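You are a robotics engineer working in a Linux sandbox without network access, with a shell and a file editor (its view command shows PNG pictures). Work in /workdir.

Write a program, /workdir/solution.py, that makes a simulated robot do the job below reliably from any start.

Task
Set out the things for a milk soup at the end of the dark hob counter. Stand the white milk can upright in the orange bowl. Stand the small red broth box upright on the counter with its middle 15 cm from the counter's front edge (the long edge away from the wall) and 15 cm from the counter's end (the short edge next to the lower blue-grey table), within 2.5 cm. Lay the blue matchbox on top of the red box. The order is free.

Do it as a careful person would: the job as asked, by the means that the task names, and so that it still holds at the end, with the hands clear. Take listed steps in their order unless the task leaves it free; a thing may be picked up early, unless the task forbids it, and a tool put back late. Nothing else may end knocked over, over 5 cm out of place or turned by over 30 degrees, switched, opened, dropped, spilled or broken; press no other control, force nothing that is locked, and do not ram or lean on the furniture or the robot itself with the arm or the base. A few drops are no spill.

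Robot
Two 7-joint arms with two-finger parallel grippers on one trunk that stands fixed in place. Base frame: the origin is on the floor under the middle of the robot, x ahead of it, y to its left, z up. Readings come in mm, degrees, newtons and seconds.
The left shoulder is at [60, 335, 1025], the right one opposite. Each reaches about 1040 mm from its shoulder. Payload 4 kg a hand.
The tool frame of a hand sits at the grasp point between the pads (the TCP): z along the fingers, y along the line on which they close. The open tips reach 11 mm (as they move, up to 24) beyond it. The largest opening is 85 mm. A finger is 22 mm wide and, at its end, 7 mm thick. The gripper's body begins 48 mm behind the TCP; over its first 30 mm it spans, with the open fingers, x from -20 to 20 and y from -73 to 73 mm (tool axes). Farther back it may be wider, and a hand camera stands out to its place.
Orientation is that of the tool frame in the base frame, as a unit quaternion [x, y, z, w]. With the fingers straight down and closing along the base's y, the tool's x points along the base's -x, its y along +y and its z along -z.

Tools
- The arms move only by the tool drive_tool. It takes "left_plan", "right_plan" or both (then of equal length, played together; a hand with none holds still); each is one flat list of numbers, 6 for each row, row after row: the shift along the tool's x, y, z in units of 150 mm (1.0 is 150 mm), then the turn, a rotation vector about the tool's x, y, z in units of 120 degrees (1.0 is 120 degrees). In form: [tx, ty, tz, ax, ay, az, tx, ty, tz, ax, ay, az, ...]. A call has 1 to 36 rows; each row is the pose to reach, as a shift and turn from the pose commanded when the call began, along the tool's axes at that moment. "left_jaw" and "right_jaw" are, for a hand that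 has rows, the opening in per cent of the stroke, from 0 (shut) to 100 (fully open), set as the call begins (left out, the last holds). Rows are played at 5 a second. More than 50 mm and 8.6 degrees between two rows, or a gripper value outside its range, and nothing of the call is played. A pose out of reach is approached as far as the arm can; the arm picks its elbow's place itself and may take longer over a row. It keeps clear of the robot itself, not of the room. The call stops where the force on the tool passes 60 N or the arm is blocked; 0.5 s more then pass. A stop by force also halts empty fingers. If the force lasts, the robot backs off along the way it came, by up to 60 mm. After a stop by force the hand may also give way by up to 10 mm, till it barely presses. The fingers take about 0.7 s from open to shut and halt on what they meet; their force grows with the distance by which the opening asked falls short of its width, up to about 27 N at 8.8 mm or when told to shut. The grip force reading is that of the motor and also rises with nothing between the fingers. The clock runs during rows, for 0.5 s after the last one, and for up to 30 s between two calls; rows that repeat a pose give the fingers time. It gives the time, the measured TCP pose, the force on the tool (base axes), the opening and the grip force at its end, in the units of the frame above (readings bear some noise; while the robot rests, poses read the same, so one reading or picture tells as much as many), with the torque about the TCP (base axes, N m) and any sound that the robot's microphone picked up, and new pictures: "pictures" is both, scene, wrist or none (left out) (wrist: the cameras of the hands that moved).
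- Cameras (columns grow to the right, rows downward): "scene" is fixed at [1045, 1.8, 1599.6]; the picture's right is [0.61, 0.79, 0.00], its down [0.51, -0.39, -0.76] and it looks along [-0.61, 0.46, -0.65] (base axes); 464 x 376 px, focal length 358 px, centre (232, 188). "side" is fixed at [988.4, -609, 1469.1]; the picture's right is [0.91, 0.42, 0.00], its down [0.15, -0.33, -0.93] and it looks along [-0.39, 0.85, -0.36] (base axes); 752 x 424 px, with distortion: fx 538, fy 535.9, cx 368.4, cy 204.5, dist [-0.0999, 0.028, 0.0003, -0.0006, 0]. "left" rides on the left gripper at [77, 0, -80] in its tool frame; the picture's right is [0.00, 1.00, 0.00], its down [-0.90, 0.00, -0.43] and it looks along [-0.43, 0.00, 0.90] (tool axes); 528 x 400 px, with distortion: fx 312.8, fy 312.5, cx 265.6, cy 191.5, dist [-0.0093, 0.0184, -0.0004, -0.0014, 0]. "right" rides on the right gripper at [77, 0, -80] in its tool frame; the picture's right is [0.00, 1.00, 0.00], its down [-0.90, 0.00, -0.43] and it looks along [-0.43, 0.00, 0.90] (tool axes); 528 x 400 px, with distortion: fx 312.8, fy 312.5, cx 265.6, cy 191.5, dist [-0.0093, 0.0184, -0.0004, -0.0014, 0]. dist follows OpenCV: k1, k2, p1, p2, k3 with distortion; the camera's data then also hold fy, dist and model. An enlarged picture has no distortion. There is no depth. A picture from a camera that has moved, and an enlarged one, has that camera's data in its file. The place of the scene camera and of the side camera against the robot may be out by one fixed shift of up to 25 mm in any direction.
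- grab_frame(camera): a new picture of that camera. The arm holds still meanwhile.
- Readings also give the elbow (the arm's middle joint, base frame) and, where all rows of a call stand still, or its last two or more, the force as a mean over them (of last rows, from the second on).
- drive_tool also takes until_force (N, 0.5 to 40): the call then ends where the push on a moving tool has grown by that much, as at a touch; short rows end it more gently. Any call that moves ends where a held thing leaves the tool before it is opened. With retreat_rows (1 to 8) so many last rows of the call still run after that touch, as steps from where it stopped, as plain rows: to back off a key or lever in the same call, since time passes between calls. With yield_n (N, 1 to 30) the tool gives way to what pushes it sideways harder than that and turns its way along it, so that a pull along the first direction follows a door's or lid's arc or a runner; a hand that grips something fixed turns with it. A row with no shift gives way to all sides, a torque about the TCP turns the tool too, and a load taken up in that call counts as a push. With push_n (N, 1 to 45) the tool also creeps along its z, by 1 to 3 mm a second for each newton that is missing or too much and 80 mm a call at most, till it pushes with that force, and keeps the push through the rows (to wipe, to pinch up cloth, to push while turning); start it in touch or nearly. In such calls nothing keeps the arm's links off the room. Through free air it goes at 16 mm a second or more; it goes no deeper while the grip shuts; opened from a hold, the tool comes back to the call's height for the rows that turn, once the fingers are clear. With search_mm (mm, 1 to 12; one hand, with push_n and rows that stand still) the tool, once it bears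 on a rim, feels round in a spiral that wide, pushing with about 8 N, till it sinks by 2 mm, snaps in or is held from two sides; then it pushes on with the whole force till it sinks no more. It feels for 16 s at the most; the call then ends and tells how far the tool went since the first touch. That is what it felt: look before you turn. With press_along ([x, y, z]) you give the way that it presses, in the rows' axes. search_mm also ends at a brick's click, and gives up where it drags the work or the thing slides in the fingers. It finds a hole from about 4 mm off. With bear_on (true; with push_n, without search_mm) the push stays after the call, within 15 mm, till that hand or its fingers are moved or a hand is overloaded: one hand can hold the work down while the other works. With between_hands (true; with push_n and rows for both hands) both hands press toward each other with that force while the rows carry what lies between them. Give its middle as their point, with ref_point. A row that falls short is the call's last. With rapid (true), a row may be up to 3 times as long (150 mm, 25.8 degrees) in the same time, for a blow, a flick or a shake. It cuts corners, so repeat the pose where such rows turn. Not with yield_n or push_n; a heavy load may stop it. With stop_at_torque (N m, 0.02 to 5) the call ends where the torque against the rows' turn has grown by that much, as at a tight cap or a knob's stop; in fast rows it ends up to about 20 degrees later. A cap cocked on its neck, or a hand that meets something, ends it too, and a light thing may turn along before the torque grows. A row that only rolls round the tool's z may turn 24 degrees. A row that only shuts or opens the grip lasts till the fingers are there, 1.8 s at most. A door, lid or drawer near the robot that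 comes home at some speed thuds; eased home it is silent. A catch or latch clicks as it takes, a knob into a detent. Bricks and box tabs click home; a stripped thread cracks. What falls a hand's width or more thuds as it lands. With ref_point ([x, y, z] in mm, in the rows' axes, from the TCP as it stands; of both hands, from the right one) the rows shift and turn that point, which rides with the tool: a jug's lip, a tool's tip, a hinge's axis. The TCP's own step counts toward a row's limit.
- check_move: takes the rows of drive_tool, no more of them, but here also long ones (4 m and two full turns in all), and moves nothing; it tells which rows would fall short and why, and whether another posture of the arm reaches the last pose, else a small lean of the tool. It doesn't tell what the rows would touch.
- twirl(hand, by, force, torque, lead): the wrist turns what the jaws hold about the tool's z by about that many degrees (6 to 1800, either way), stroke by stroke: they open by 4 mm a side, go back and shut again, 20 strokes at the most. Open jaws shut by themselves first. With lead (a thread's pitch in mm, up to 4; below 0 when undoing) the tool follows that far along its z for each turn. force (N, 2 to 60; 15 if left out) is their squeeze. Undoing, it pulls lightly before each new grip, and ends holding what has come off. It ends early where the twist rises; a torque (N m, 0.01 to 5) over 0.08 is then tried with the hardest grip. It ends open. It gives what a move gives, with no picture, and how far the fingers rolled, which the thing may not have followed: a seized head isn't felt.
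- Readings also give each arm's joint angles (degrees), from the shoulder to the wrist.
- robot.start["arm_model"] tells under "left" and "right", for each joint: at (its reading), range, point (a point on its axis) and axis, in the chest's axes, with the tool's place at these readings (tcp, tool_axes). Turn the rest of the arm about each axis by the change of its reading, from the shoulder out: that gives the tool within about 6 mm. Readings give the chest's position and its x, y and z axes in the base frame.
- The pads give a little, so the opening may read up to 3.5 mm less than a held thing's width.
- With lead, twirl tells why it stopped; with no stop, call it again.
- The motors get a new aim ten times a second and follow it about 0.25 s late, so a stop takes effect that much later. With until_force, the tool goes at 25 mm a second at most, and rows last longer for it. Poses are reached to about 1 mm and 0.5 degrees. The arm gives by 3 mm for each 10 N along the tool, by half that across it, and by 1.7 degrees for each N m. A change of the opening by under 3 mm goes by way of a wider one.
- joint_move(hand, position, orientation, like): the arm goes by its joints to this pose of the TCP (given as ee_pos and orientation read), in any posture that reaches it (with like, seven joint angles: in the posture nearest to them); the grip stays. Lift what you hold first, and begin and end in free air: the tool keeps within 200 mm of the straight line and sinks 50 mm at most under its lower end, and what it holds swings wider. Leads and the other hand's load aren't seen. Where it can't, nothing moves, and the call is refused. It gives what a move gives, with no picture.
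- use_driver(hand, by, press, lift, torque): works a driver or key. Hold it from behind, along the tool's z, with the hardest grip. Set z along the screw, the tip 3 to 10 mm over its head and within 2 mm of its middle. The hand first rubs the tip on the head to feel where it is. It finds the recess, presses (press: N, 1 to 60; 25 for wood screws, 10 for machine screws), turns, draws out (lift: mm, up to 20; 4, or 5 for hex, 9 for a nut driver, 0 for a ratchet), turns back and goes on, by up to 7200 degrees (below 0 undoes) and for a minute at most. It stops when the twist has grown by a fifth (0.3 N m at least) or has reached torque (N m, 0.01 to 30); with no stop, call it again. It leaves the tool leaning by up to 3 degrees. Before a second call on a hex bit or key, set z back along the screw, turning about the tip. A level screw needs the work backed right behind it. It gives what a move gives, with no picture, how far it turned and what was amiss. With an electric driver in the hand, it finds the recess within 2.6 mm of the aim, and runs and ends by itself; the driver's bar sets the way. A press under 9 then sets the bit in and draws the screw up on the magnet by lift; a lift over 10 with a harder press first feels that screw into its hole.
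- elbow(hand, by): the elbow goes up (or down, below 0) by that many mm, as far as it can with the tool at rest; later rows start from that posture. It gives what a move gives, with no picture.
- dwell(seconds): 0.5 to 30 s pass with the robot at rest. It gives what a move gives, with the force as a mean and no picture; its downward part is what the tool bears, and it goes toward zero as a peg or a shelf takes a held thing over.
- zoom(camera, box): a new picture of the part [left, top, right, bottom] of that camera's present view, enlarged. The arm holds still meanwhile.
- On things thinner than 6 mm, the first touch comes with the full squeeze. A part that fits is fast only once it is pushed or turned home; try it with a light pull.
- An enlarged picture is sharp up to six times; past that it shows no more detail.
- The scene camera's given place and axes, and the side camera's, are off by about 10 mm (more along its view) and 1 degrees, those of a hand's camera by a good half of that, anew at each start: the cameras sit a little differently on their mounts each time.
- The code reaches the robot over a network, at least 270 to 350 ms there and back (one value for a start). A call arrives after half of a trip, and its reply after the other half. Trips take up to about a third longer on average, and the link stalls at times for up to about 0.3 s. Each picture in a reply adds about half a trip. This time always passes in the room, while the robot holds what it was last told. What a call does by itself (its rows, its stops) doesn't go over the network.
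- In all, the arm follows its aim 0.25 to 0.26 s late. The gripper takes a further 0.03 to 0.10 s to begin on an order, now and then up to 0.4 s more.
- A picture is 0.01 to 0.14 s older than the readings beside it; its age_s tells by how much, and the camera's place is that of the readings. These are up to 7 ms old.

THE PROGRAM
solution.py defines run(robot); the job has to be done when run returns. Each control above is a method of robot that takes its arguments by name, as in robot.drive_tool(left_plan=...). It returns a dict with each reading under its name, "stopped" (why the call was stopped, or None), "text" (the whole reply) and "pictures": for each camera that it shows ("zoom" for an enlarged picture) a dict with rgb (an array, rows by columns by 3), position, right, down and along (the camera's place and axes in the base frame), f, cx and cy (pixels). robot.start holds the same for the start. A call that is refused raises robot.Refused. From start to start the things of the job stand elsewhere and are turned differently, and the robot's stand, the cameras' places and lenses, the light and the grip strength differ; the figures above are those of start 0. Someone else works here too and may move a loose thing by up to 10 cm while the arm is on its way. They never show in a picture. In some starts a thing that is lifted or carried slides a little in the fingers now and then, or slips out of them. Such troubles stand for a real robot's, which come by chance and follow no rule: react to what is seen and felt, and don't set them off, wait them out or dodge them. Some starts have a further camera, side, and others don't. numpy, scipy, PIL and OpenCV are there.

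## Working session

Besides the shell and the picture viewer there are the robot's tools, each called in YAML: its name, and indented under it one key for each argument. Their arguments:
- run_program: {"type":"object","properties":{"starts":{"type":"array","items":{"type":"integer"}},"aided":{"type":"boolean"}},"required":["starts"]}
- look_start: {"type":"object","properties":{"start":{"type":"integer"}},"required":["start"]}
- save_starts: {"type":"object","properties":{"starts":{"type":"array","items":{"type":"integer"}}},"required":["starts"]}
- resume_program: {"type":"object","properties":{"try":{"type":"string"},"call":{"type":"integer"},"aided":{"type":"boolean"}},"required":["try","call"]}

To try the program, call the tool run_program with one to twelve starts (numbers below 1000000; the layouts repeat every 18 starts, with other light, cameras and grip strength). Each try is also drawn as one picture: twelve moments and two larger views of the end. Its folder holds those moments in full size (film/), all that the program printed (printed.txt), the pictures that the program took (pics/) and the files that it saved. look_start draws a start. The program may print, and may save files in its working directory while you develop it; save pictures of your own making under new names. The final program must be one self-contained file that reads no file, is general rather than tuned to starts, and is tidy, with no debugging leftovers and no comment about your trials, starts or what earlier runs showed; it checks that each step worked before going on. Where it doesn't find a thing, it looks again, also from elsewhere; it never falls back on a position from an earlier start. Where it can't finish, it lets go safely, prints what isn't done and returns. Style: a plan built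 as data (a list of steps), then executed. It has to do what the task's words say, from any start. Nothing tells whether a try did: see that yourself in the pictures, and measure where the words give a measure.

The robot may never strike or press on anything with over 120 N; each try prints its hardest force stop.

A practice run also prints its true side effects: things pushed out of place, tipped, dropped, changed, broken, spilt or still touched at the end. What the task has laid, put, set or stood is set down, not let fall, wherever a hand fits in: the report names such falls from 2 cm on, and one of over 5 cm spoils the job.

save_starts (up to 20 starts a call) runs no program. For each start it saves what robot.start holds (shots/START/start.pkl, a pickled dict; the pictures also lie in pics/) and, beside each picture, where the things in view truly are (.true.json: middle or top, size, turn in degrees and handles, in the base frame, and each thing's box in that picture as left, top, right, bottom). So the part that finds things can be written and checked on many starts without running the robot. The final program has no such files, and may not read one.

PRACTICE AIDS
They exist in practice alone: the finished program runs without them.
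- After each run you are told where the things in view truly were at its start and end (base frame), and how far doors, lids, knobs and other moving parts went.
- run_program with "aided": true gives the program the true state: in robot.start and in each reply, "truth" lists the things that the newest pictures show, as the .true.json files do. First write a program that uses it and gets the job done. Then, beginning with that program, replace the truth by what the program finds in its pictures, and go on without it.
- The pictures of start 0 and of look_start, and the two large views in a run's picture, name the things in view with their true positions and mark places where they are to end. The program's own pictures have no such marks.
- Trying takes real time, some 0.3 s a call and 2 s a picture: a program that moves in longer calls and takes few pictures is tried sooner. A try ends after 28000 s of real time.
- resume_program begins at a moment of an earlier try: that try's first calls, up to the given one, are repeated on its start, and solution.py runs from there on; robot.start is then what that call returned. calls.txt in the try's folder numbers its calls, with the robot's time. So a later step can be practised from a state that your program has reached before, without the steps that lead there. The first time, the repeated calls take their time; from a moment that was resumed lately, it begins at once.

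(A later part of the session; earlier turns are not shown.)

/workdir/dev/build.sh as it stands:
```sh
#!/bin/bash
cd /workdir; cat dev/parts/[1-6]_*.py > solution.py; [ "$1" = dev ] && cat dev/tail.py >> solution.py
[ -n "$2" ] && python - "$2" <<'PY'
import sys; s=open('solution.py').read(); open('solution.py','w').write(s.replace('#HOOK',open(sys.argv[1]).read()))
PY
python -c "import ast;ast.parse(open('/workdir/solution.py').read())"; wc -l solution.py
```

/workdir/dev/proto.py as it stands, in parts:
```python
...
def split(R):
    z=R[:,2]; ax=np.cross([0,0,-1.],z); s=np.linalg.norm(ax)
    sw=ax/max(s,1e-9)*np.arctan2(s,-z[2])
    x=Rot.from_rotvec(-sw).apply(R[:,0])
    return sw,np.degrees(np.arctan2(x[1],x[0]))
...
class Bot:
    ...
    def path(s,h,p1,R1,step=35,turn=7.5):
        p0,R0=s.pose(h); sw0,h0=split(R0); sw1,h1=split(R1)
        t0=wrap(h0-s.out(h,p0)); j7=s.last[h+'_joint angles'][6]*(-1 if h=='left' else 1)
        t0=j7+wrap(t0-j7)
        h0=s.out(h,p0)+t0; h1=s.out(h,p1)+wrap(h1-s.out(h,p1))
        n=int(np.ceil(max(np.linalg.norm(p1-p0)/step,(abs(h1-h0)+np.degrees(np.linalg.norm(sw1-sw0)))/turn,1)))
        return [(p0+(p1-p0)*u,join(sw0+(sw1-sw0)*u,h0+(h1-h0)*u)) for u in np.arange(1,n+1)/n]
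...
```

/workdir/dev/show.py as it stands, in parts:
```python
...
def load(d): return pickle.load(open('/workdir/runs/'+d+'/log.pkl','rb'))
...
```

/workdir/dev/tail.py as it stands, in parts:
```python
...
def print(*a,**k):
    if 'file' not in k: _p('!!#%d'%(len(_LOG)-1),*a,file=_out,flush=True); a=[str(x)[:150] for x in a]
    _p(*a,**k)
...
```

```bash
cd /workdir; python - <<'EOF'
import sys; sys.path.insert(0,'dev')
from show import *
L=load('015_start21003')
for i in range(79,85):
    print(i,L[i]['call'],L[i].get('t'),[(t['centre']) for t in L[i].get('truth') or [] if 'broth' in t['name']], L[i].get('stopped'))
EOF
ls runs | tail -18; for d in 19001 21011 22002 22013; do grep -v -e ' sag' -e corner -e calibrate -e feel_counter -e find_things runs/015_start$d/out.txt | grep -v 'locate.*err \[ *-\?[0-3]\.[0-9]* *-\? *[0-3]\.[0-9]* *-\?[01]\.[0-9]* *\] up1.0/0' | cut -c1-150; done
```

```text
79 ('drive_tool', {'right_jaw': 100.0}) 266.4 [[687.0, 62.0, 925.0]] None
80 ('grab_frame', {'camera': 'right'}) None [[687.0, 62.0, 925.0]] None
81 ('drive_tool', {'right_jaw': 56.470588235294116}) 272.5 [[687.0, 62.0, 925.0]] None
82 ('grab_frame', {'camera': 'right'}) None [[687.0, 62.0, 925.0]] None
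83 ('drive_tool', {'until_force': 6}) 276.8 [[645.0, 103.0, 925.0]] stopped in row 12 (right hand): the force on the tool changed by as much as was asked; the commanded pose now lies on the row's line, as far along as the tool got
84 ('drive_tool', {}) 280.3 [[645.0, 103.0, 925.0]] None
012_start16004
012_start17007
013_start11003
013_start11008
013_start12010
013_start17002
013_start17007
013_start17013
013_start18004
013_start18011
015_start19001
015_start19004
015_start19012
015_start21003
015_start21011
015_start22002
015_start22013
015_start23005
#64 t225 best_move can right w74 tilt 45>45 off [-2.1  0.  22.1] strain 0.0 0.1 crowd 0.0 0.0 cpu0.2
#78 t264 lower 0.9 cpu0.0
#86 t282 best_move broth right w30 tilt 10>10 off [-0.8  0.   4.4] strain 0.1 0.0 crowd 0.0 0.0 cpu0.6
#96 t309 lower 0.2 cpu0.0
#105 t334 best_move match right w36 tilt -0>-0 off [ 0. -0. 24.] strain 0.2 0.0 crowd 0.0 1.8 cpu0.6
#119 t373 lower -0.2 cpu0.0
#134 t410 best_move match right w36 tilt -0>-0 off [ 0. -0. 24.] strain 0.0 0.0 crowd 1.9 0.0 cpu0.3
#145 t445 lower -0.3 cpu0.0
#150 t462 best_move broth right w30 tilt -0>-0 off [ 0.  -0.   4.5] strain 0.0 0.0 crowd 0.0 0.0 cpu0.2
#161 t494 lower 0.1 cpu0.0
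#170 t518 best_move match right w36 tilt -0>-0 off [ 0. -0. 24.] strain 0.0 0.0 crowd 0.0 1.8 cpu0.2
#184 t557 lower 0.9 cpu0.0
!!#202 Done: the can stands in the bowl, the broth box on its spot and the matchbox lies on top.
peak MB 256 cpu 108
#7 t30 locate ('can', 'left', 'err [-12.5   6.    0. ] up1.0/0') cpu1.9
#9 t36 locate ('bowl', 'left', 'err [-9.7  6.5  0. ] up1.0/0') cpu1.3
#11 t41 locate ('broth', 'left', 'err [-12.4   3.    0. ] up1.0/0') cpu1.4
#14 t53 locate ('match', 'right', 'err [0.1 4.2 0. ] up1.0/0') cpu1.8
#55 t210 best_move can right w74 tilt 60>60 off [-2.6  0.  25.5] strain 0.4 0.4 crowd 0.0 0.0 cpu0.5
#67 t241 lower 13.8 cpu0.0
#77 t267 best_move broth left w30 tilt 10>10 off [-3.9  0.  22.2] strain 0.0 0.1 crowd 0.7 0.0 cpu0.8
#89 t310 lower 3.7 cpu0.0
#98 t335 best_move match right w55 tilt 10>10 off [-0.  -3.9 22.2] strain 0.1 0.0 crowd 0.0 2.4 cpu0.5
#111 t369 best_move match right w55 tilt 35>10 off [-0.  -3.9 22.2] strain 0.4 0.0 crowd 0.0 2.4 cpu0.0
#116 t382 lower 0.7 cpu0.0
!!#134 Done: the can stands in the bowl, the broth box on its spot and the matchbox lies on top.
peak MB 248 cpu 90
#8 t32 locate ('can', 'left', 'err [-0.3  5.4  0. ] up1.0/0') cpu2.1
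#10 t38 locate ('bowl', 'left', 'err [-1.2  7.5  0. ] up1.0/0') cpu1.5
#12 t43 locate ('broth', 'left', 'err [-1.7  5.3  0. ] up1.0/0') cpu1.3
#54 t199 best_move can right w74 tilt 52>52 off [-2.1 -1.2 25.8] strain 0.6 0.1 crowd 0.0 0.0 cpu0.2
#68 t240 lower 0.6 cpu0.0
#76 t260 best_move broth right w30 tilt 30>30 off [-3.   0.   5.2] strain 0.1 0.1 crowd 0.0 0.0 cpu0.5
#86 t290 lower 0.0 cpu0.0
#97 t325 best_move match right w55 tilt 10>10 off [ 0.   3.9 22.2] strain 0.1 0.2 crowd 0.0 2.4 cpu0.6
!!#102 Setback in put match broth: the blue matchbox has moved
#104 t351 recover  cpu0.0
#111 t373 best_move match left w36 tilt 10>10 off [ 4.4  0.  25.1] strain 0.2 0.1 crowd 0.1 2.1 cpu0.2
#125 t413 lower -0.1 cpu0.0
!!#142 Done: the can stands in the bowl, the broth box on its spot and the matchbox lies on top.
peak MB 247 cpu 90
#7 t28 locate ('can', 'right', 'err [4.2 4.5 0. ] up1.0/0') cpu1.8
#9 t34 locate ('bowl', 'right', 'err [3.5 4.9 0. ] up1.0/0') cpu1.2
#11 t38 locate ('broth', 'right', 'err [2.6 6.8 0. ] up1.0/0') cpu1.2
#13 t44 locate ('match', 'right', 'err [-3.4  5.6  0. ] up1.0/0') cpu1.4
#54 t196 best_move can right w74 tilt 30>30 off [-1.4 -0.4 18.6] strain 0.3 0.0 crowd 0.0 0.0 cpu0.1
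#68 t235 lower 0.7 cpu0.0
#76 t252 best_move broth right w30 tilt 20>20 off [-8.7  0.  24. ] strain 0.1 0.2 crowd 0.0 0.0 cpu0.7
!!#80 Setback in put broth spot: the red broth box has moved
#82 t276 recover  cpu0.0
#86 t286 best_move broth left w30 tilt 10>10 off [ 5.7  0.  32.5] strain 0.0 0.0 crowd 0.0 0.0 cpu0.4
#97 t323 lower 0.6 cpu0.0
#105 t341 best_move match right w36 tilt -0>-0 off [ 0.  -0.  25.5] strain 0.2 0.2 crowd 0.0 1.2 cpu0.6
#119 t381 lower -0.5 cpu0.0
#126 t400 best_move match right w36 tilt -0>-0 off [ 0. -0. 24.] strain 0.2 0.2 crowd 2.2 1.8 cpu0.9
#140 t436 lower 0.1 cpu0.0
!!#158 Done: the can stands in the bowl, the broth box on its spot and the matchbox lies on top.
peak MB 249 cpu 95
```

```bash
cd /workdir; dev/build.sh; grep -n -e 'truth' -e 'open(' -e '_d(' -e 'pickle' solution.py; md5sum solution.py; cp solution.py dev/final_v1.py; python - <<'EOF'
import random
random.seed(5)
s=[random.randrange(2000,50000)*18+r for r in range(18)]; random.shuffle(s); print(s)
EOF
```

```text
1388 solution.py
53f29dee89c77b0ff7381bf83b52faa7  solution.py
[801567, 329786, 326877, 474583, 661253, 589334, 485170, 337321, 97174, 169554, 458930, 805162, 70206, 677447, 221033, 770796, 585277, 850485]
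```

run_program:
  starts: [801567,329786,326877,474583,661253,589334,485170,337321,97174]

```text
start 801567: the program ran to its end; ended at 441 s after 146 calls; force stops 0; side effects: none; picture: runs/016_start801567/film.png
truly, at the start (base frame, mm): evaporated milk can middle [887.0, 18.0, 950.0], turned -28.0 degrees; melamine bowl middle [725.0, -148.0, 931.0], turned -15.0 degrees; broth cube box middle [572.0, 149.0, 925.0], turned 180.0 degrees; hob counter end top top [670.0, -20.0, 900.0], turned 180.0 degrees; safety match box middle [455.0, 145.0, 908.0], turned 64.0 degrees
truly, at the end (base frame, mm): evaporated milk can middle [725.0, -147.0, 954.0], turned -2.0 degrees; melamine bowl middle [725.0, -148.0, 931.0], turned -15.0 degrees; broth cube box middle [530.0, -100.0, 925.0], turned 135.0 degrees; hob counter end top top [670.0, -20.0, 900.0], turned 180.0 degrees; safety match box middle [531.0, -100.0, 958.0], turned -46.0 degrees; far hob right knob middle [620.0, 541.0, 917.0], turned to 0.0 degrees (shut 0.0, open 160.0); far hob left knob middle [620.0, 638.0, 917.0], turned to 0.0 degrees (shut 0.0, open 160.0); utensil caddy middle [480.0, -620.0, 790.0], turned 180.0 degrees
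truly, parts that move: far hob right knob turns from 0 (shut) to 160 (open) degrees: 0 at the start, 0 to 0 on the way, 0 at the end; far hob left knob turns from 0 (shut) to 160 (open) degrees: 0 at the start, 0 to 0 on the way, 0 at the end
Setback in put can bowl: the white milk can has moved
Done: the can stands in the bowl, the broth box on its spot and the matchbox lies on top.

start 329786: the program ran to its end; ended at 384 s after 128 calls; force stops 0; side effects: none; picture: runs/016_start329786/film.png
truly, at the start (base frame, mm): evaporated milk can middle [784.0, -198.0, 950.0], turned -153.0 degrees; melamine bowl middle [681.0, -50.0, 931.0], turned 180.0 degrees; broth cube box middle [677.0, 74.0, 925.0], turned 180.0 degrees; hob counter end top top [670.0, -20.0, 900.0], turned 180.0 degrees; safety match box middle [458.0, 93.0, 908.0], turned -170.0 degrees
truly, at the end (base frame, mm): evaporated milk can middle [681.0, -51.0, 954.0], turned -123.0 degrees; melamine bowl middle [681.0, -50.0, 931.0], turned 180.0 degrees; broth cube box middle [535.0, -96.0, 925.0], turned -120.0 degrees; hob counter end top top [670.0, -20.0, 900.0], turned 180.0 degrees; safety match box middle [536.0, -95.0, 958.0], turned -121.0 degrees; far hob right knob middle [620.0, 541.0, 917.0], turned to 0.0 degrees (shut 0.0, open 160.0); far hob left knob middle [620.0, 638.0, 917.0], turned to 0.0 degrees (shut 0.0, open 160.0); utensil caddy middle [480.0, -620.0, 790.0], turned 180.0 degrees
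truly, parts that move: far hob right knob turns from 0 (shut) to 160 (open) degrees: 0 at the start, 0 to 0 on the way, 0 at the end; far hob left knob turns from 0 (shut) to 160 (open) degrees: 0 at the start, 0 to 0 on the way, 0 at the end
Done: the can stands in the bowl, the broth box on its spot and the matchbox lies on top.

start 326877: the program ran to its end; ended at 441 s after 141 calls; force stops 0; side effects: none; picture: runs/016_start326877/film.png
truly, at the start (base frame, mm): evaporated milk can middle [848.0, -253.0, 950.0], turned 119.0 degrees; melamine bowl middle [624.0, -77.0, 931.0], turned -106.0 degrees; broth cube box middle [687.0, 62.0, 925.0], turned 180.0 degrees; hob counter end top top [620.0, -70.0, 900.0], turned 180.0 degrees; safety match box middle [513.0, 57.0, 908.0], turned 28.0 degrees
truly, at the end (base frame, mm): evaporated milk can middle [626.0, -76.0, 954.0], turned 124.0 degrees; melamine bowl middle [626.0, -77.0, 931.0], turned -106.0 degrees; broth cube box middle [483.0, -148.0, 925.0], turned 150.0 degrees; hob counter end top top [620.0, -70.0, 900.0], turned 180.0 degrees; safety match box middle [481.0, -148.0, 958.0], turned -31.0 degrees; utensil caddy middle [430.0, -670.0, 790.0], turned 180.0 degrees
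truly, parts that move: far hob right knob turns from 0 (shut) to 160 (open) degrees: 0 at the start, 0 to 0 on the way, 0 at the end; far hob left knob turns from 0 (shut) to 160 (open) degrees: 0 at the start, 0 to 0 on the way, 0 at the end
Setback in put can bowl: the white milk can has moved
Done: the can stands in the bowl, the broth box on its spot and the matchbox lies on top.

start 474583: the program ran to its end; ended at 387 s after 128 calls; force stops 0; side effects: none; picture: runs/016_start474583/film.png
truly, at the start (base frame, mm): evaporated milk can middle [802.0, -195.0, 950.0], turned -95.0 degrees; melamine bowl middle [623.0, -90.0, 931.0], turned 87.0 degrees; broth cube box middle [589.0, 61.0, 925.0], turned -180.0 degrees; hob counter end top top [620.0, -20.0, 900.0], turned -180.0 degrees; safety match box middle [498.0, 47.0, 908.0], turned 72.0 degrees
truly, at the end (base frame, mm): evaporated milk can middle [624.0, -88.0, 954.0], turned -80.0 degrees; melamine bowl middle [624.0, -88.0, 931.0], turned 87.0 degrees; broth cube box middle [483.0, -100.0, 925.0], turned -120.0 degrees; hob counter end top top [620.0, -20.0, 900.0], turned -180.0 degrees; safety match box middle [483.0, -101.0, 958.0], turned 60.0 degrees; utensil caddy middle [430.0, -620.0, 790.0], turned -180.0 degrees
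truly, parts that move: far hob right knob turns from 0 (shut) to 160 (open) degrees: 0 at the start, 0 to 0 on the way, 0 at the end
Done: the can stands in the bowl, the broth box on its spot and the matchbox lies on top.

start 661253: the program ran to its end; ended at 399 s after 128 calls; force stops 0; side effects: none; picture: runs/016_start661253/film.png
truly, at the start (base frame, mm): evaporated milk can middle [916.0, -47.0, 950.0], turned 112.0 degrees; melamine bowl middle [547.0, 46.0, 931.0], turned 102.0 degrees; broth cube box middle [678.0, 165.0, 925.0], turned 180.0 degrees; hob counter end top top [670.0, -20.0, 900.0], turned 180.0 degrees; safety match box middle [480.0, 165.0, 908.0], turned 180.0 degrees
truly, at the end (base frame, mm): evaporated milk can middle [547.0, 46.0, 954.0], turned 130.0 degrees; melamine bowl middle [547.0, 46.0, 931.0], turned 102.0 degrees; broth cube box middle [531.0, -97.0, 925.0], turned 135.0 degrees; hob counter end top top [670.0, -20.0, 900.0], turned 180.0 degrees; safety match box middle [530.0, -97.0, 958.0], turned 135.0 degrees; utensil caddy middle [480.0, -620.0, 790.0], turned 180.0 degrees
truly, parts that move: far hob right knob turns from 0 (shut) to 160 (open) degrees: 0 at the start, 0 to 0 on the way, 0 at the end; far hob left knob turns from 0 (shut) to 160 (open) degrees: 0 at the start, 0 to 0 on the way, 0 at the end
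Done: the can stands in the bowl, the broth box on its spot and the matchbox lies on top.

start 589334: the program ran to its end; ended at 438 s after 139 calls; force stops 0; side effects: none; picture: runs/016_start589334/film.png
truly, at the start (base frame, mm): evaporated milk can middle [865.0, -31.0, 950.0], turned -102.0 degrees; melamine bowl middle [625.0, -54.0, 931.0], turned -113.0 degrees; broth cube box middle [598.0, 174.0, 925.0], turned -180.0 degrees; hob counter end top top [620.0, 30.0, 900.0], turned -180.0 degrees; safety match box middle [444.0, 146.0, 908.0], turned -143.0 degrees
truly, at the end (base frame, mm): evaporated milk can middle [624.0, -54.0, 954.0], turned -117.0 degrees; melamine bowl middle [625.0, -55.0, 931.0], turned -113.0 degrees; broth cube box middle [479.0, -53.0, 925.0], turned 134.0 degrees; hob counter end top top [620.0, 30.0, 900.0], turned -180.0 degrees; safety match box middle [478.0, -52.0, 958.0], turned -46.0 degrees; far hob right knob middle [570.0, 592.0, 917.0], turned to 0.0 degrees (shut 0.0, open 160.0); far hob left knob middle [570.0, 688.0, 917.0], turned to 0.0 degrees (shut 0.0, open 160.0); utensil caddy middle [430.0, -570.0, 790.0], turned -180.0 degrees; mesh food cover middle [740.0, -630.0, 868.0], turned -180.0 degrees
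truly, parts that move: far hob right knob turns from 0 (shut) to 160 (open) degrees: 0 at the start, 0 to 0 on the way, 0 at the end; far hob left knob turns from 0 (shut) to 160 (open) degrees: 0 at the start, 0 to 0 on the way, 0 at the end
Setback in put match broth: the blue matchbox has moved
Done: the can stands in the bowl, the broth box on its spot and the matchbox lies on top.

start 485170: the program ran to its end; ended at 378 s after 127 calls; force stops 0; side effects: none; picture: runs/016_start485170/film.png
truly, at the start (base frame, mm): evaporated milk can middle [774.0, -112.0, 950.0], turned -38.0 degrees; melamine bowl middle [623.0, 0.0, 931.0], turned 180.0 degrees; broth cube box middle [554.0, 129.0, 925.0], turned 180.0 degrees; hob counter end top top [620.0, 30.0, 900.0], turned 180.0 degrees; safety match box middle [469.0, 152.0, 908.0], turned 143.0 degrees; agar powder box middle [753.0, 150.0, 950.0], turned 180.0 degrees
truly, at the end (base frame, mm): evaporated milk can middle [623.0, 0.0, 954.0], turned -51.0 degrees; melamine bowl middle [623.0, 0.0, 931.0], turned 180.0 degrees; broth cube box middle [483.0, -50.0, 925.0], turned -150.0 degrees; hob counter end top top [620.0, 30.0, 900.0], turned 180.0 degrees; safety match box middle [482.0, -51.0, 958.0], turned -150.0 degrees; far hob right knob middle [570.0, 591.0, 917.0], turned to 0.0 degrees (shut 0.0, open 160.0); far hob left knob middle [570.0, 688.0, 917.0], turned to 0.0 degrees (shut 0.0, open 160.0); utensil caddy middle [430.0, -570.0, 790.0], turned 180.0 degrees; mesh food cover middle [740.0, -630.0, 868.0], turned 180.0 degrees
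truly, parts that move: far hob right knob turns from 0 (shut) to 160 (open) degrees: 0 at the start, 0 to 0 on the way, 0 at the end; far hob left knob turns from 0 (shut) to 160 (open) degrees: 0 at the start, 0 to 0 on the way, 0 at the end
Done: the can stands in the bowl, the broth box on its spot and the matchbox lies on top.

start 337321: the program ran to its end; ended at 408 s after 137 calls; force stops 0; side effects: none; picture: runs/016_start337321/film.png
truly, at the start (base frame, mm): evaporated milk can middle [723.0, -200.0, 950.0], turned 150.0 degrees; melamine bowl middle [855.0, -43.0, 931.0], turned 102.0 degrees; broth cube box middle [744.0, 89.0, 925.0], turned -180.0 degrees; hob counter end top top [620.0, -20.0, 900.0], turned -180.0 degrees; safety match box middle [626.0, 109.0, 908.0], turned -71.0 degrees
truly, at the end (base frame, mm): evaporated milk can middle [855.0, -43.0, 954.0], turned -165.0 degrees; melamine bowl middle [855.0, -43.0, 931.0], turned 102.0 degrees; broth cube box middle [482.0, -98.0, 925.0], turned 165.0 degrees; hob counter end top top [620.0, -20.0, 900.0], turned -180.0 degrees; safety match box middle [481.0, -99.0, 958.0], turned -15.0 degrees; utensil caddy middle [430.0, -620.0, 790.0], turned -180.0 degrees
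truly, parts that move: far hob right knob turns from 0 (shut) to 160 (open) degrees: 0 at the start, 0 to 0 on the way, 0 at the end; far hob left knob turns from 0 (shut) to 160 (open) degrees: 0 at the start, 0 to 0 on the way, 0 at the end
Done: the can stands in the bowl, the broth box on its spot and the matchbox lies on top.

start 97174: the program ran to its end; ended at 446 s after 145 calls; force stops 0; side effects: none; picture: runs/016_start97174/film.png
truly, at the start (base frame, mm): evaporated milk can middle [947.0, -110.0, 950.0], turned -100.0 degrees; melamine bowl middle [738.0, -88.0, 931.0], turned -6.0 degrees; broth cube box middle [749.0, 141.0, 925.0], turned 180.0 degrees; hob counter end top top [670.0, 30.0, 900.0], turned 180.0 degrees; safety match box middle [559.0, 159.0, 908.0], turned 142.0 degrees
truly, at the end (base frame, mm): evaporated milk can middle [737.0, -86.0, 954.0], turned -87.0 degrees; melamine bowl middle [738.0, -87.0, 931.0], turned -6.0 degrees; broth cube box middle [531.0, -49.0, 925.0], turned 135.0 degrees; hob counter end top top [670.0, 30.0, 900.0], turned 180.0 degrees; safety match box middle [530.0, -48.0, 958.0], turned 135.0 degrees; far hob right knob middle [620.0, 591.0, 917.0], turned to 0.0 degrees (shut 0.0, open 160.0); far hob left knob middle [620.0, 688.0, 917.0], turned to 0.0 degrees (shut 0.0, open 160.0); utensil caddy middle [480.0, -570.0, 790.0], turned 180.0 degrees
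truly, parts that move: far hob right knob turns from 0 (shut) to 160 (open) degrees: 0 at the start, 0 to 0 on the way, 0 at the end; far hob left knob turns from 0 (shut) to 160 (open) degrees: 0 at the start, 0 to 0 on the way, 0 at the end
Setback in put can bowl: the white milk can has moved
Done: the can stands in the bowl, the broth box on its spot and the matchbox lies on top.
```

run_program:
  starts: [169554,458930,805162,70206,677447,221033,770796,585277,850485]

```text
start 169554: the program ran to its end; ended at 453 s after 142 calls; force stops 0; side effects: none; picture: runs/017_start169554/film.png
truly, at the start (base frame, mm): evaporated milk can middle [851.0, 63.0, 950.0], turned 57.0 degrees; melamine bowl middle [694.0, -94.0, 931.0], turned -8.0 degrees; broth cube box middle [591.0, 153.0, 925.0], turned 180.0 degrees; hob counter end top top [620.0, 30.0, 900.0], turned 180.0 degrees; safety match box middle [403.0, 146.0, 908.0], turned 137.0 degrees
truly, at the end (base frame, mm): evaporated milk can middle [694.0, -97.0, 954.0], turned 44.0 degrees; melamine bowl middle [694.0, -96.0, 931.0], turned -8.0 degrees; broth cube box middle [483.0, -49.0, 925.0], turned 135.0 degrees; hob counter end top top [620.0, 30.0, 900.0], turned 180.0 degrees; safety match box middle [481.0, -49.0, 958.0], turned -45.0 degrees; far hob right knob middle [570.0, 591.0, 917.0], turned to 0.0 degrees (shut 0.0, open 160.0); far hob left knob middle [570.0, 688.0, 917.0], turned to 0.0 degrees (shut 0.0, open 160.0); utensil caddy middle [430.0, -570.0, 790.0], turned 180.0 degrees; mesh food cover middle [740.0, -630.0, 868.0], turned 180.0 degrees
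truly, parts that move: far hob right knob turns from 0 (shut) to 160 (open) degrees: 0 at the start, 0 to 0 on the way, 0 at the end; far hob left knob turns from 0 (shut) to 160 (open) degrees: 0 at the start, 0 to 0 on the way, 0 at the end
Setback in put match broth: the blue matchbox has moved
Done: the can stands in the bowl, the broth box on its spot and the matchbox lies on top.

start 458930: the program ran to its end; ended at 393 s after 128 calls; force stops 0; side effects: none; picture: runs/017_start458930/film.png
truly, at the start (base frame, mm): evaporated milk can middle [913.0, -34.0, 950.0], turned -41.0 degrees; melamine bowl middle [713.0, -65.0, 931.0], turned -2.0 degrees; broth cube box middle [616.0, 123.0, 925.0], turned 180.0 degrees; hob counter end top top [670.0, 30.0, 900.0], turned 180.0 degrees; safety match box middle [518.0, 103.0, 908.0], turned 120.0 degrees
truly, at the end (base frame, mm): evaporated milk can middle [713.0, -63.0, 954.0], turned -56.0 degrees; melamine bowl middle [713.0, -64.0, 931.0], turned -2.0 degrees; broth cube box middle [534.0, -47.0, 925.0], turned -120.0 degrees; hob counter end top top [670.0, 30.0, 900.0], turned 180.0 degrees; safety match box middle [534.0, -46.0, 958.0], turned 59.0 degrees; far hob right knob middle [620.0, 591.0, 917.0], turned to 0.0 degrees (shut 0.0, open 160.0); far hob left knob middle [620.0, 688.0, 917.0], turned to 0.0 degrees (shut 0.0, open 160.0); utensil caddy middle [480.0, -570.0, 790.0], turned 180.0 degrees
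truly, parts that move: far hob right knob turns from 0 (shut) to 160 (open) degrees: 0 at the start, 0 to 0 on the way, 0 at the end; far hob left knob turns from 0 (shut) to 160 (open) degrees: 0 at the start, 0 to 0 on the way, 0 at the end
Done: the can stands in the bowl, the broth box on its spot and the matchbox lies on top.

start 805162: the program ran to its end; ended at 410 s after 131 calls; force stops 0; side effects: none; picture: runs/017_start805162/film.png
truly, at the start (base frame, mm): evaporated milk can middle [860.0, 89.0, 950.0], turned 43.0 degrees; melamine bowl middle [673.0, 23.0, 931.0], turned -44.0 degrees; broth cube box middle [541.0, 214.0, 925.0], turned -180.0 degrees; hob counter end top top [620.0, 30.0, 900.0], turned -180.0 degrees; safety match box middle [430.0, 235.0, 908.0], turned -180.0 degrees
truly, at the end (base frame, mm): evaporated milk can middle [674.0, 23.0, 954.0], turned 73.0 degrees; melamine bowl middle [673.0, 23.0, 931.0], turned -44.0 degrees; broth cube box middle [483.0, -50.0, 925.0], turned 135.0 degrees; hob counter end top top [620.0, 30.0, 900.0], turned -180.0 degrees; safety match box middle [482.0, -51.0, 958.0], turned 135.0 degrees; far hob right knob middle [570.0, 592.0, 917.0], turned to 0.0 degrees (shut 0.0, open 160.0); far hob left knob middle [570.0, 688.0, 917.0], turned to 0.0 degrees (shut 0.0, open 160.0); utensil caddy middle [430.0, -570.0, 790.0], turned -180.0 degrees; mesh food cover middle [740.0, -630.0, 868.0], turned -180.0 degrees
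truly, parts that move: far hob right knob turns from 0 (shut) to 160 (open) degrees: 0 at the start, 0 to 0 on the way, 0 at the end; far hob left knob turns from 0 (shut) to 160 (open) degrees: 0 at the start, 0 to 0 on the way, 0 at the end
Done: the can stands in the bowl, the broth box on its spot and the matchbox lies on top.

start 70206: the program ran to its end; ended at 398 s after 131 calls; force stops 0; side effects: none; picture: runs/017_start70206/film.png
truly, at the start (base frame, mm): evaporated milk can middle [911.0, -61.0, 950.0], turned 8.0 degrees; melamine bowl middle [757.0, -63.0, 931.0], turned 11.0 degrees; broth cube box middle [637.0, 128.0, 925.0], turned 180.0 degrees; hob counter end top top [670.0, -20.0, 900.0], turned 180.0 degrees; safety match box middle [520.0, 113.0, 908.0], turned -78.0 degrees
truly, at the end (base frame, mm): evaporated milk can middle [759.0, -60.0, 954.0], turned 22.0 degrees; melamine bowl middle [759.0, -60.0, 931.0], turned 11.0 degrees; broth cube box middle [530.0, -96.0, 925.0], turned 180.0 degrees; hob counter end top top [670.0, -20.0, 900.0], turned 180.0 degrees; safety match box middle [528.0, -97.0, 958.0], turned 180.0 degrees; far hob right knob middle [620.0, 541.0, 917.0], turned to 0.0 degrees (shut 0.0, open 160.0); far hob left knob middle [620.0, 638.0, 917.0], turned to 0.0 degrees (shut 0.0, open 160.0); utensil caddy middle [480.0, -620.0, 790.0], turned 180.0 degrees
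truly, parts that move: far hob right knob turns from 0 (shut) to 160 (open) degrees: 0 at the start, 0 to 0 on the way, 0 at the end; far hob left knob turns from 0 (shut) to 160 (open) degrees: 0 at the start, 0 to 0 on the way, 0 at the end
Done: the can stands in the bowl, the broth box on its spot and the matchbox lies on top.

start 677447: the program ran to its end; ended at 404 s after 130 calls; force stops 0; side effects: none; picture: runs/017_start677447/film.png
truly, at the start (base frame, mm): evaporated milk can middle [819.0, -119.0, 950.0], turned -15.0 degrees; melamine bowl middle [608.0, -45.0, 931.0], turned -81.0 degrees; broth cube box middle [560.0, 72.0, 925.0], turned -180.0 degrees; hob counter end top top [620.0, -70.0, 900.0], turned -180.0 degrees; safety match box middle [392.0, 45.0, 908.0], turned -17.0 degrees
truly, at the end (base frame, mm): evaporated milk can middle [607.0, -46.0, 954.0], turned 0.0 degrees; melamine bowl middle [608.0, -45.0, 931.0], turned -81.0 degrees; broth cube box middle [483.0, -149.0, 925.0], turned -105.0 degrees; hob counter end top top [620.0, -70.0, 900.0], turned -180.0 degrees; safety match box middle [484.0, -148.0, 958.0], turned 74.0 degrees; far hob left knob middle [570.0, 588.0, 917.0], turned to 0.0 degrees (shut 0.0, open 160.0); far hob right knob middle [570.0, 492.0, 917.0], turned to 0.0 degrees (shut 0.0, open 160.0); utensil caddy middle [430.0, -670.0, 790.0], turned -180.0 degrees
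truly, parts that move: far hob right knob turns from 0 (shut) to 160 (open) degrees: 0 at the start, 0 to 0 on the way, 0 at the end; far hob left knob turns from 0 (shut) to 160 (open) degrees: 0 at the start, 0 to 0 on the way, 0 at the end
Done: the can stands in the bowl, the broth box on its spot and the matchbox lies on top.

start 221033: the program ran to its end; ended at 414 s after 129 calls; force stops 0; side effects: none; picture: runs/017_start221033/film.png
truly, at the start (base frame, mm): evaporated milk can middle [861.0, -127.0, 950.0], turned -3.0 degrees; melamine bowl middle [652.0, -178.0, 931.0], turned -66.0 degrees; broth cube box middle [548.0, 28.0, 925.0], turned 180.0 degrees; hob counter end top top [620.0, -70.0, 900.0], turned 180.0 degrees; safety match box middle [397.0, 8.0, 908.0], turned 159.0 degrees
truly, at the end (base frame, mm): evaporated milk can middle [650.0, -176.0, 954.0], turned 43.0 degrees; melamine bowl middle [651.0, -176.0, 931.0], turned -66.0 degrees; broth cube box middle [483.0, -148.0, 925.0], turned -150.0 degrees; hob counter end top top [620.0, -70.0, 900.0], turned 180.0 degrees; safety match box middle [482.0, -147.0, 958.0], turned -150.0 degrees; far hob left knob middle [570.0, 588.0, 917.0], turned to 0.0 degrees (shut 0.0, open 160.0); far hob right knob middle [570.0, 491.0, 917.0], turned to 0.0 degrees (shut 0.0, open 160.0); utensil caddy middle [430.0, -670.0, 790.0], turned 180.0 degrees
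truly, parts that move: far hob right knob turns from 0 (shut) to 160 (open) degrees: 0 at the start, 0 to 0 on the way, 0 at the end; far hob left knob turns from 0 (shut) to 160 (open) degrees: 0 at the start, 0 to 0 on the way, 0 at the end
Done: the can stands in the bowl, the broth box on its spot and the matchbox lies on top.

start 770796: the program ran to its end; ended at 434 s after 141 calls; force stops 0; side effects: none; picture: runs/017_start770796/film.png
truly, at the start (base frame, mm): evaporated milk can middle [864.0, 567.0, 950.0], turned -55.0 degrees; melamine bowl middle [710.0, 434.0, 931.0], turned -79.0 degrees; broth cube box middle [539.0, 569.0, 925.0], turned -135.0 degrees; hob counter end top top [523.0, 424.0, 900.0], turned -135.0 degrees; safety match box middle [462.0, 525.0, 908.0], turned -85.0 degrees; agar powder box middle [645.0, 716.0, 950.0], turned -135.0 degrees
truly, at the end (base frame, mm): evaporated milk can middle [711.0, 433.0, 954.0], turned -100.0 degrees; melamine bowl middle [710.0, 433.0, 931.0], turned -79.0 degrees; broth cube box middle [485.0, 269.0, 925.0], turned 165.0 degrees; hob counter end top top [523.0, 424.0, 900.0], turned -135.0 degrees; safety match box middle [486.0, 267.0, 958.0], turned 165.0 degrees; agar powder box middle [645.0, 716.0, 950.0], turned -135.0 degrees; wok turner middle [681.0, 747.0, 1492.0], turned -45.0 degrees
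truly, parts that move: far hob right knob turns from 0 (shut) to 160 (open) degrees: 0 at the start, 0 to 0 on the way, 0 at the end
Done: the can stands in the bowl, the broth box on its spot and the matchbox lies on top.

start 585277: the program ran to its end; ended at 378 s after 127 calls; force stops 0; side effects: none; picture: runs/017_start585277/film.png
truly, at the start (base frame, mm): evaporated milk can middle [895.0, -164.0, 950.0], turned -127.0 degrees; melamine bowl middle [684.0, -87.0, 931.0], turned 69.0 degrees; broth cube box middle [574.0, 52.0, 925.0], turned 180.0 degrees; hob counter end top top [670.0, -20.0, 900.0], turned 180.0 degrees; safety match box middle [489.0, 55.0, 908.0], turned 94.0 degrees
truly, at the end (base frame, mm): evaporated milk can middle [685.0, -85.0, 954.0], turned -96.0 degrees; melamine bowl middle [685.0, -86.0, 931.0], turned 69.0 degrees; broth cube box middle [532.0, -97.0, 925.0], turned -150.0 degrees; hob counter end top top [670.0, -20.0, 900.0], turned 180.0 degrees; safety match box middle [531.0, -98.0, 958.0], turned 31.0 degrees; far hob right knob middle [620.0, 541.0, 917.0], turned to 0.0 degrees (shut 0.0, open 160.0); far hob left knob middle [620.0, 638.0, 917.0], turned to 0.0 degrees (shut 0.0, open 160.0); utensil caddy middle [480.0, -620.0, 790.0], turned 180.0 degrees
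truly, parts that move: far hob right knob turns from 0 (shut) to 160 (open) degrees: 0 at the start, 0 to 0 on the way, 0 at the end; far hob left knob turns from 0 (shut) to 160 (open) degrees: 0 at the start, 0 to 0 on the way, 0 at the end
Done: the can stands in the bowl, the broth box on its spot and the matchbox lies on top.

start 850485: the program ran to its end; ended at 453 s after 146 calls; force stops 0; side effects: none; picture: runs/017_start850485/film.png
truly, at the start (base frame, mm): evaporated milk can middle [928.0, -210.0, 950.0], turned -100.0 degrees; melamine bowl middle [705.0, -219.0, 931.0], turned 43.0 degrees; broth cube box middle [684.0, 31.0, 925.0], turned 180.0 degrees; hob counter end top top [620.0, -70.0, 900.0], turned 180.0 degrees; safety match box middle [516.0, 60.0, 908.0], turned 126.0 degrees
truly, at the end (base frame, mm): evaporated milk can middle [705.0, -219.0, 954.0], turned -147.0 degrees; melamine bowl middle [705.0, -219.0, 931.0], turned 43.0 degrees; broth cube box middle [478.0, -148.0, 925.0], turned 165.0 degrees; hob counter end top top [620.0, -70.0, 900.0], turned 180.0 degrees; safety match box middle [482.0, -146.0, 958.0], turned -16.0 degrees; far hob left knob middle [570.0, 588.0, 917.0], turned to 0.0 degrees (shut 0.0, open 160.0); far hob right knob middle [570.0, 491.0, 917.0], turned to 0.0 degrees (shut 0.0, open 160.0); utensil caddy middle [430.0, -670.0, 790.0], turned 180.0 degrees
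truly, parts that move: far hob right knob turns from 0 (shut) to 160 (open) degrees: 0 at the start, 0 to 0 on the way, 0 at the end; far hob left knob turns from 0 (shut) to 160 (open) degrees: 0 at the start, 0 to 0 on the way, 0 at the end
Setback in put broth spot: the red broth box has moved
Done: the can stands in the bowl, the broth box on its spot and the matchbox lies on top.
```

```bash
cd /workdir; ls runs/016_start801567 runs/016_start801567/film; python - <<'EOF'
import glob,cv2,numpy as np
ims=[]
for d in sorted(glob.glob('runs/01[67]_*')):
    f=sorted(glob.glob(d+'/film/*'))
    f=[x for x in f if 'end' not in x.split('/')[-1]] or f
    im=cv2.imread(f[-1]); h,w=im.shape[:2]
    im=cv2.resize(im[int(h*.35):int(h*.95),int(w*.15):int(w*.95)],(400,244),interpolation=cv2.INTER_CUBIC)
    im=np.uint8(255*(im/255.)**.8)
    cv2.putText(im,d.split('start')[1]+' '+f[-1].split('/')[-1],(4,14),0,.45,(0,255,255)); ims.append(im)
ims+=[ims[0]*0]*2
cv2.imwrite('pics/ends_016_017.png',np.vstack([np.hstack(ims[i:i+4]) for i in range(0,20,4)]))
# red box against 150/150 from the reported end places
R={801567:((530,-100),(670,-20)),329786:((535,-96),(670,-20)),326877:((483,-148),(620,-70)),474583:((483,-100),(620,-20)),661253:((531,-97),(670,-20)),589334:((479,-53),(620,30)),485170:((483,-50),(620,30)),337321:((482,-98),(620,-20)),97174:((531,-49),(670,30)),169554:((483,-49),(620,30)),458930:((534,-47),(670,30)),805162:((483,-50),(620,30)),70206:((530,-96),(670,-20)),677447:((483,-149),(620,-70)),221033:((483,-148),(620,-70)),585277:((532,-97),(670,-20)),850485:((478,-148),(620,-70))}
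e={k:np.hypot(b[0]-t[0]+140,b[1]-t[1]+80) for k,(b,t) in R.items()}; e[770796]=np.hypot(485-481,0)
print({k:round(float(v),1) for k,v in e.items()})
EOF
```

```text
runs/016_start801567:
calls.txt
film
film.png
pics
printed.txt
solution.py

runs/016_start801567/film:
00_0s.png
01_37s.png
02_57s.png
03_79s.png
04_103s.png
05_138s.png
06_184s.png
07_223s.png
08_265s.png
09_331s.png
10_385s.png
11_441s.png
{801567: 0.0, 329786: 6.4, 326877: 3.6, 474583: 3.0, 661253: 3.2, 589334: 3.2, 485170: 3.0, 337321: 2.8, 97174: 1.4, 169554: 3.2, 458930: 5.0, 805162: 3.0, 70206: 4.0, 677447: 3.2, 221033: 3.6, 585277: 3.6, 850485: 2.8, 770796: 4.0}
```

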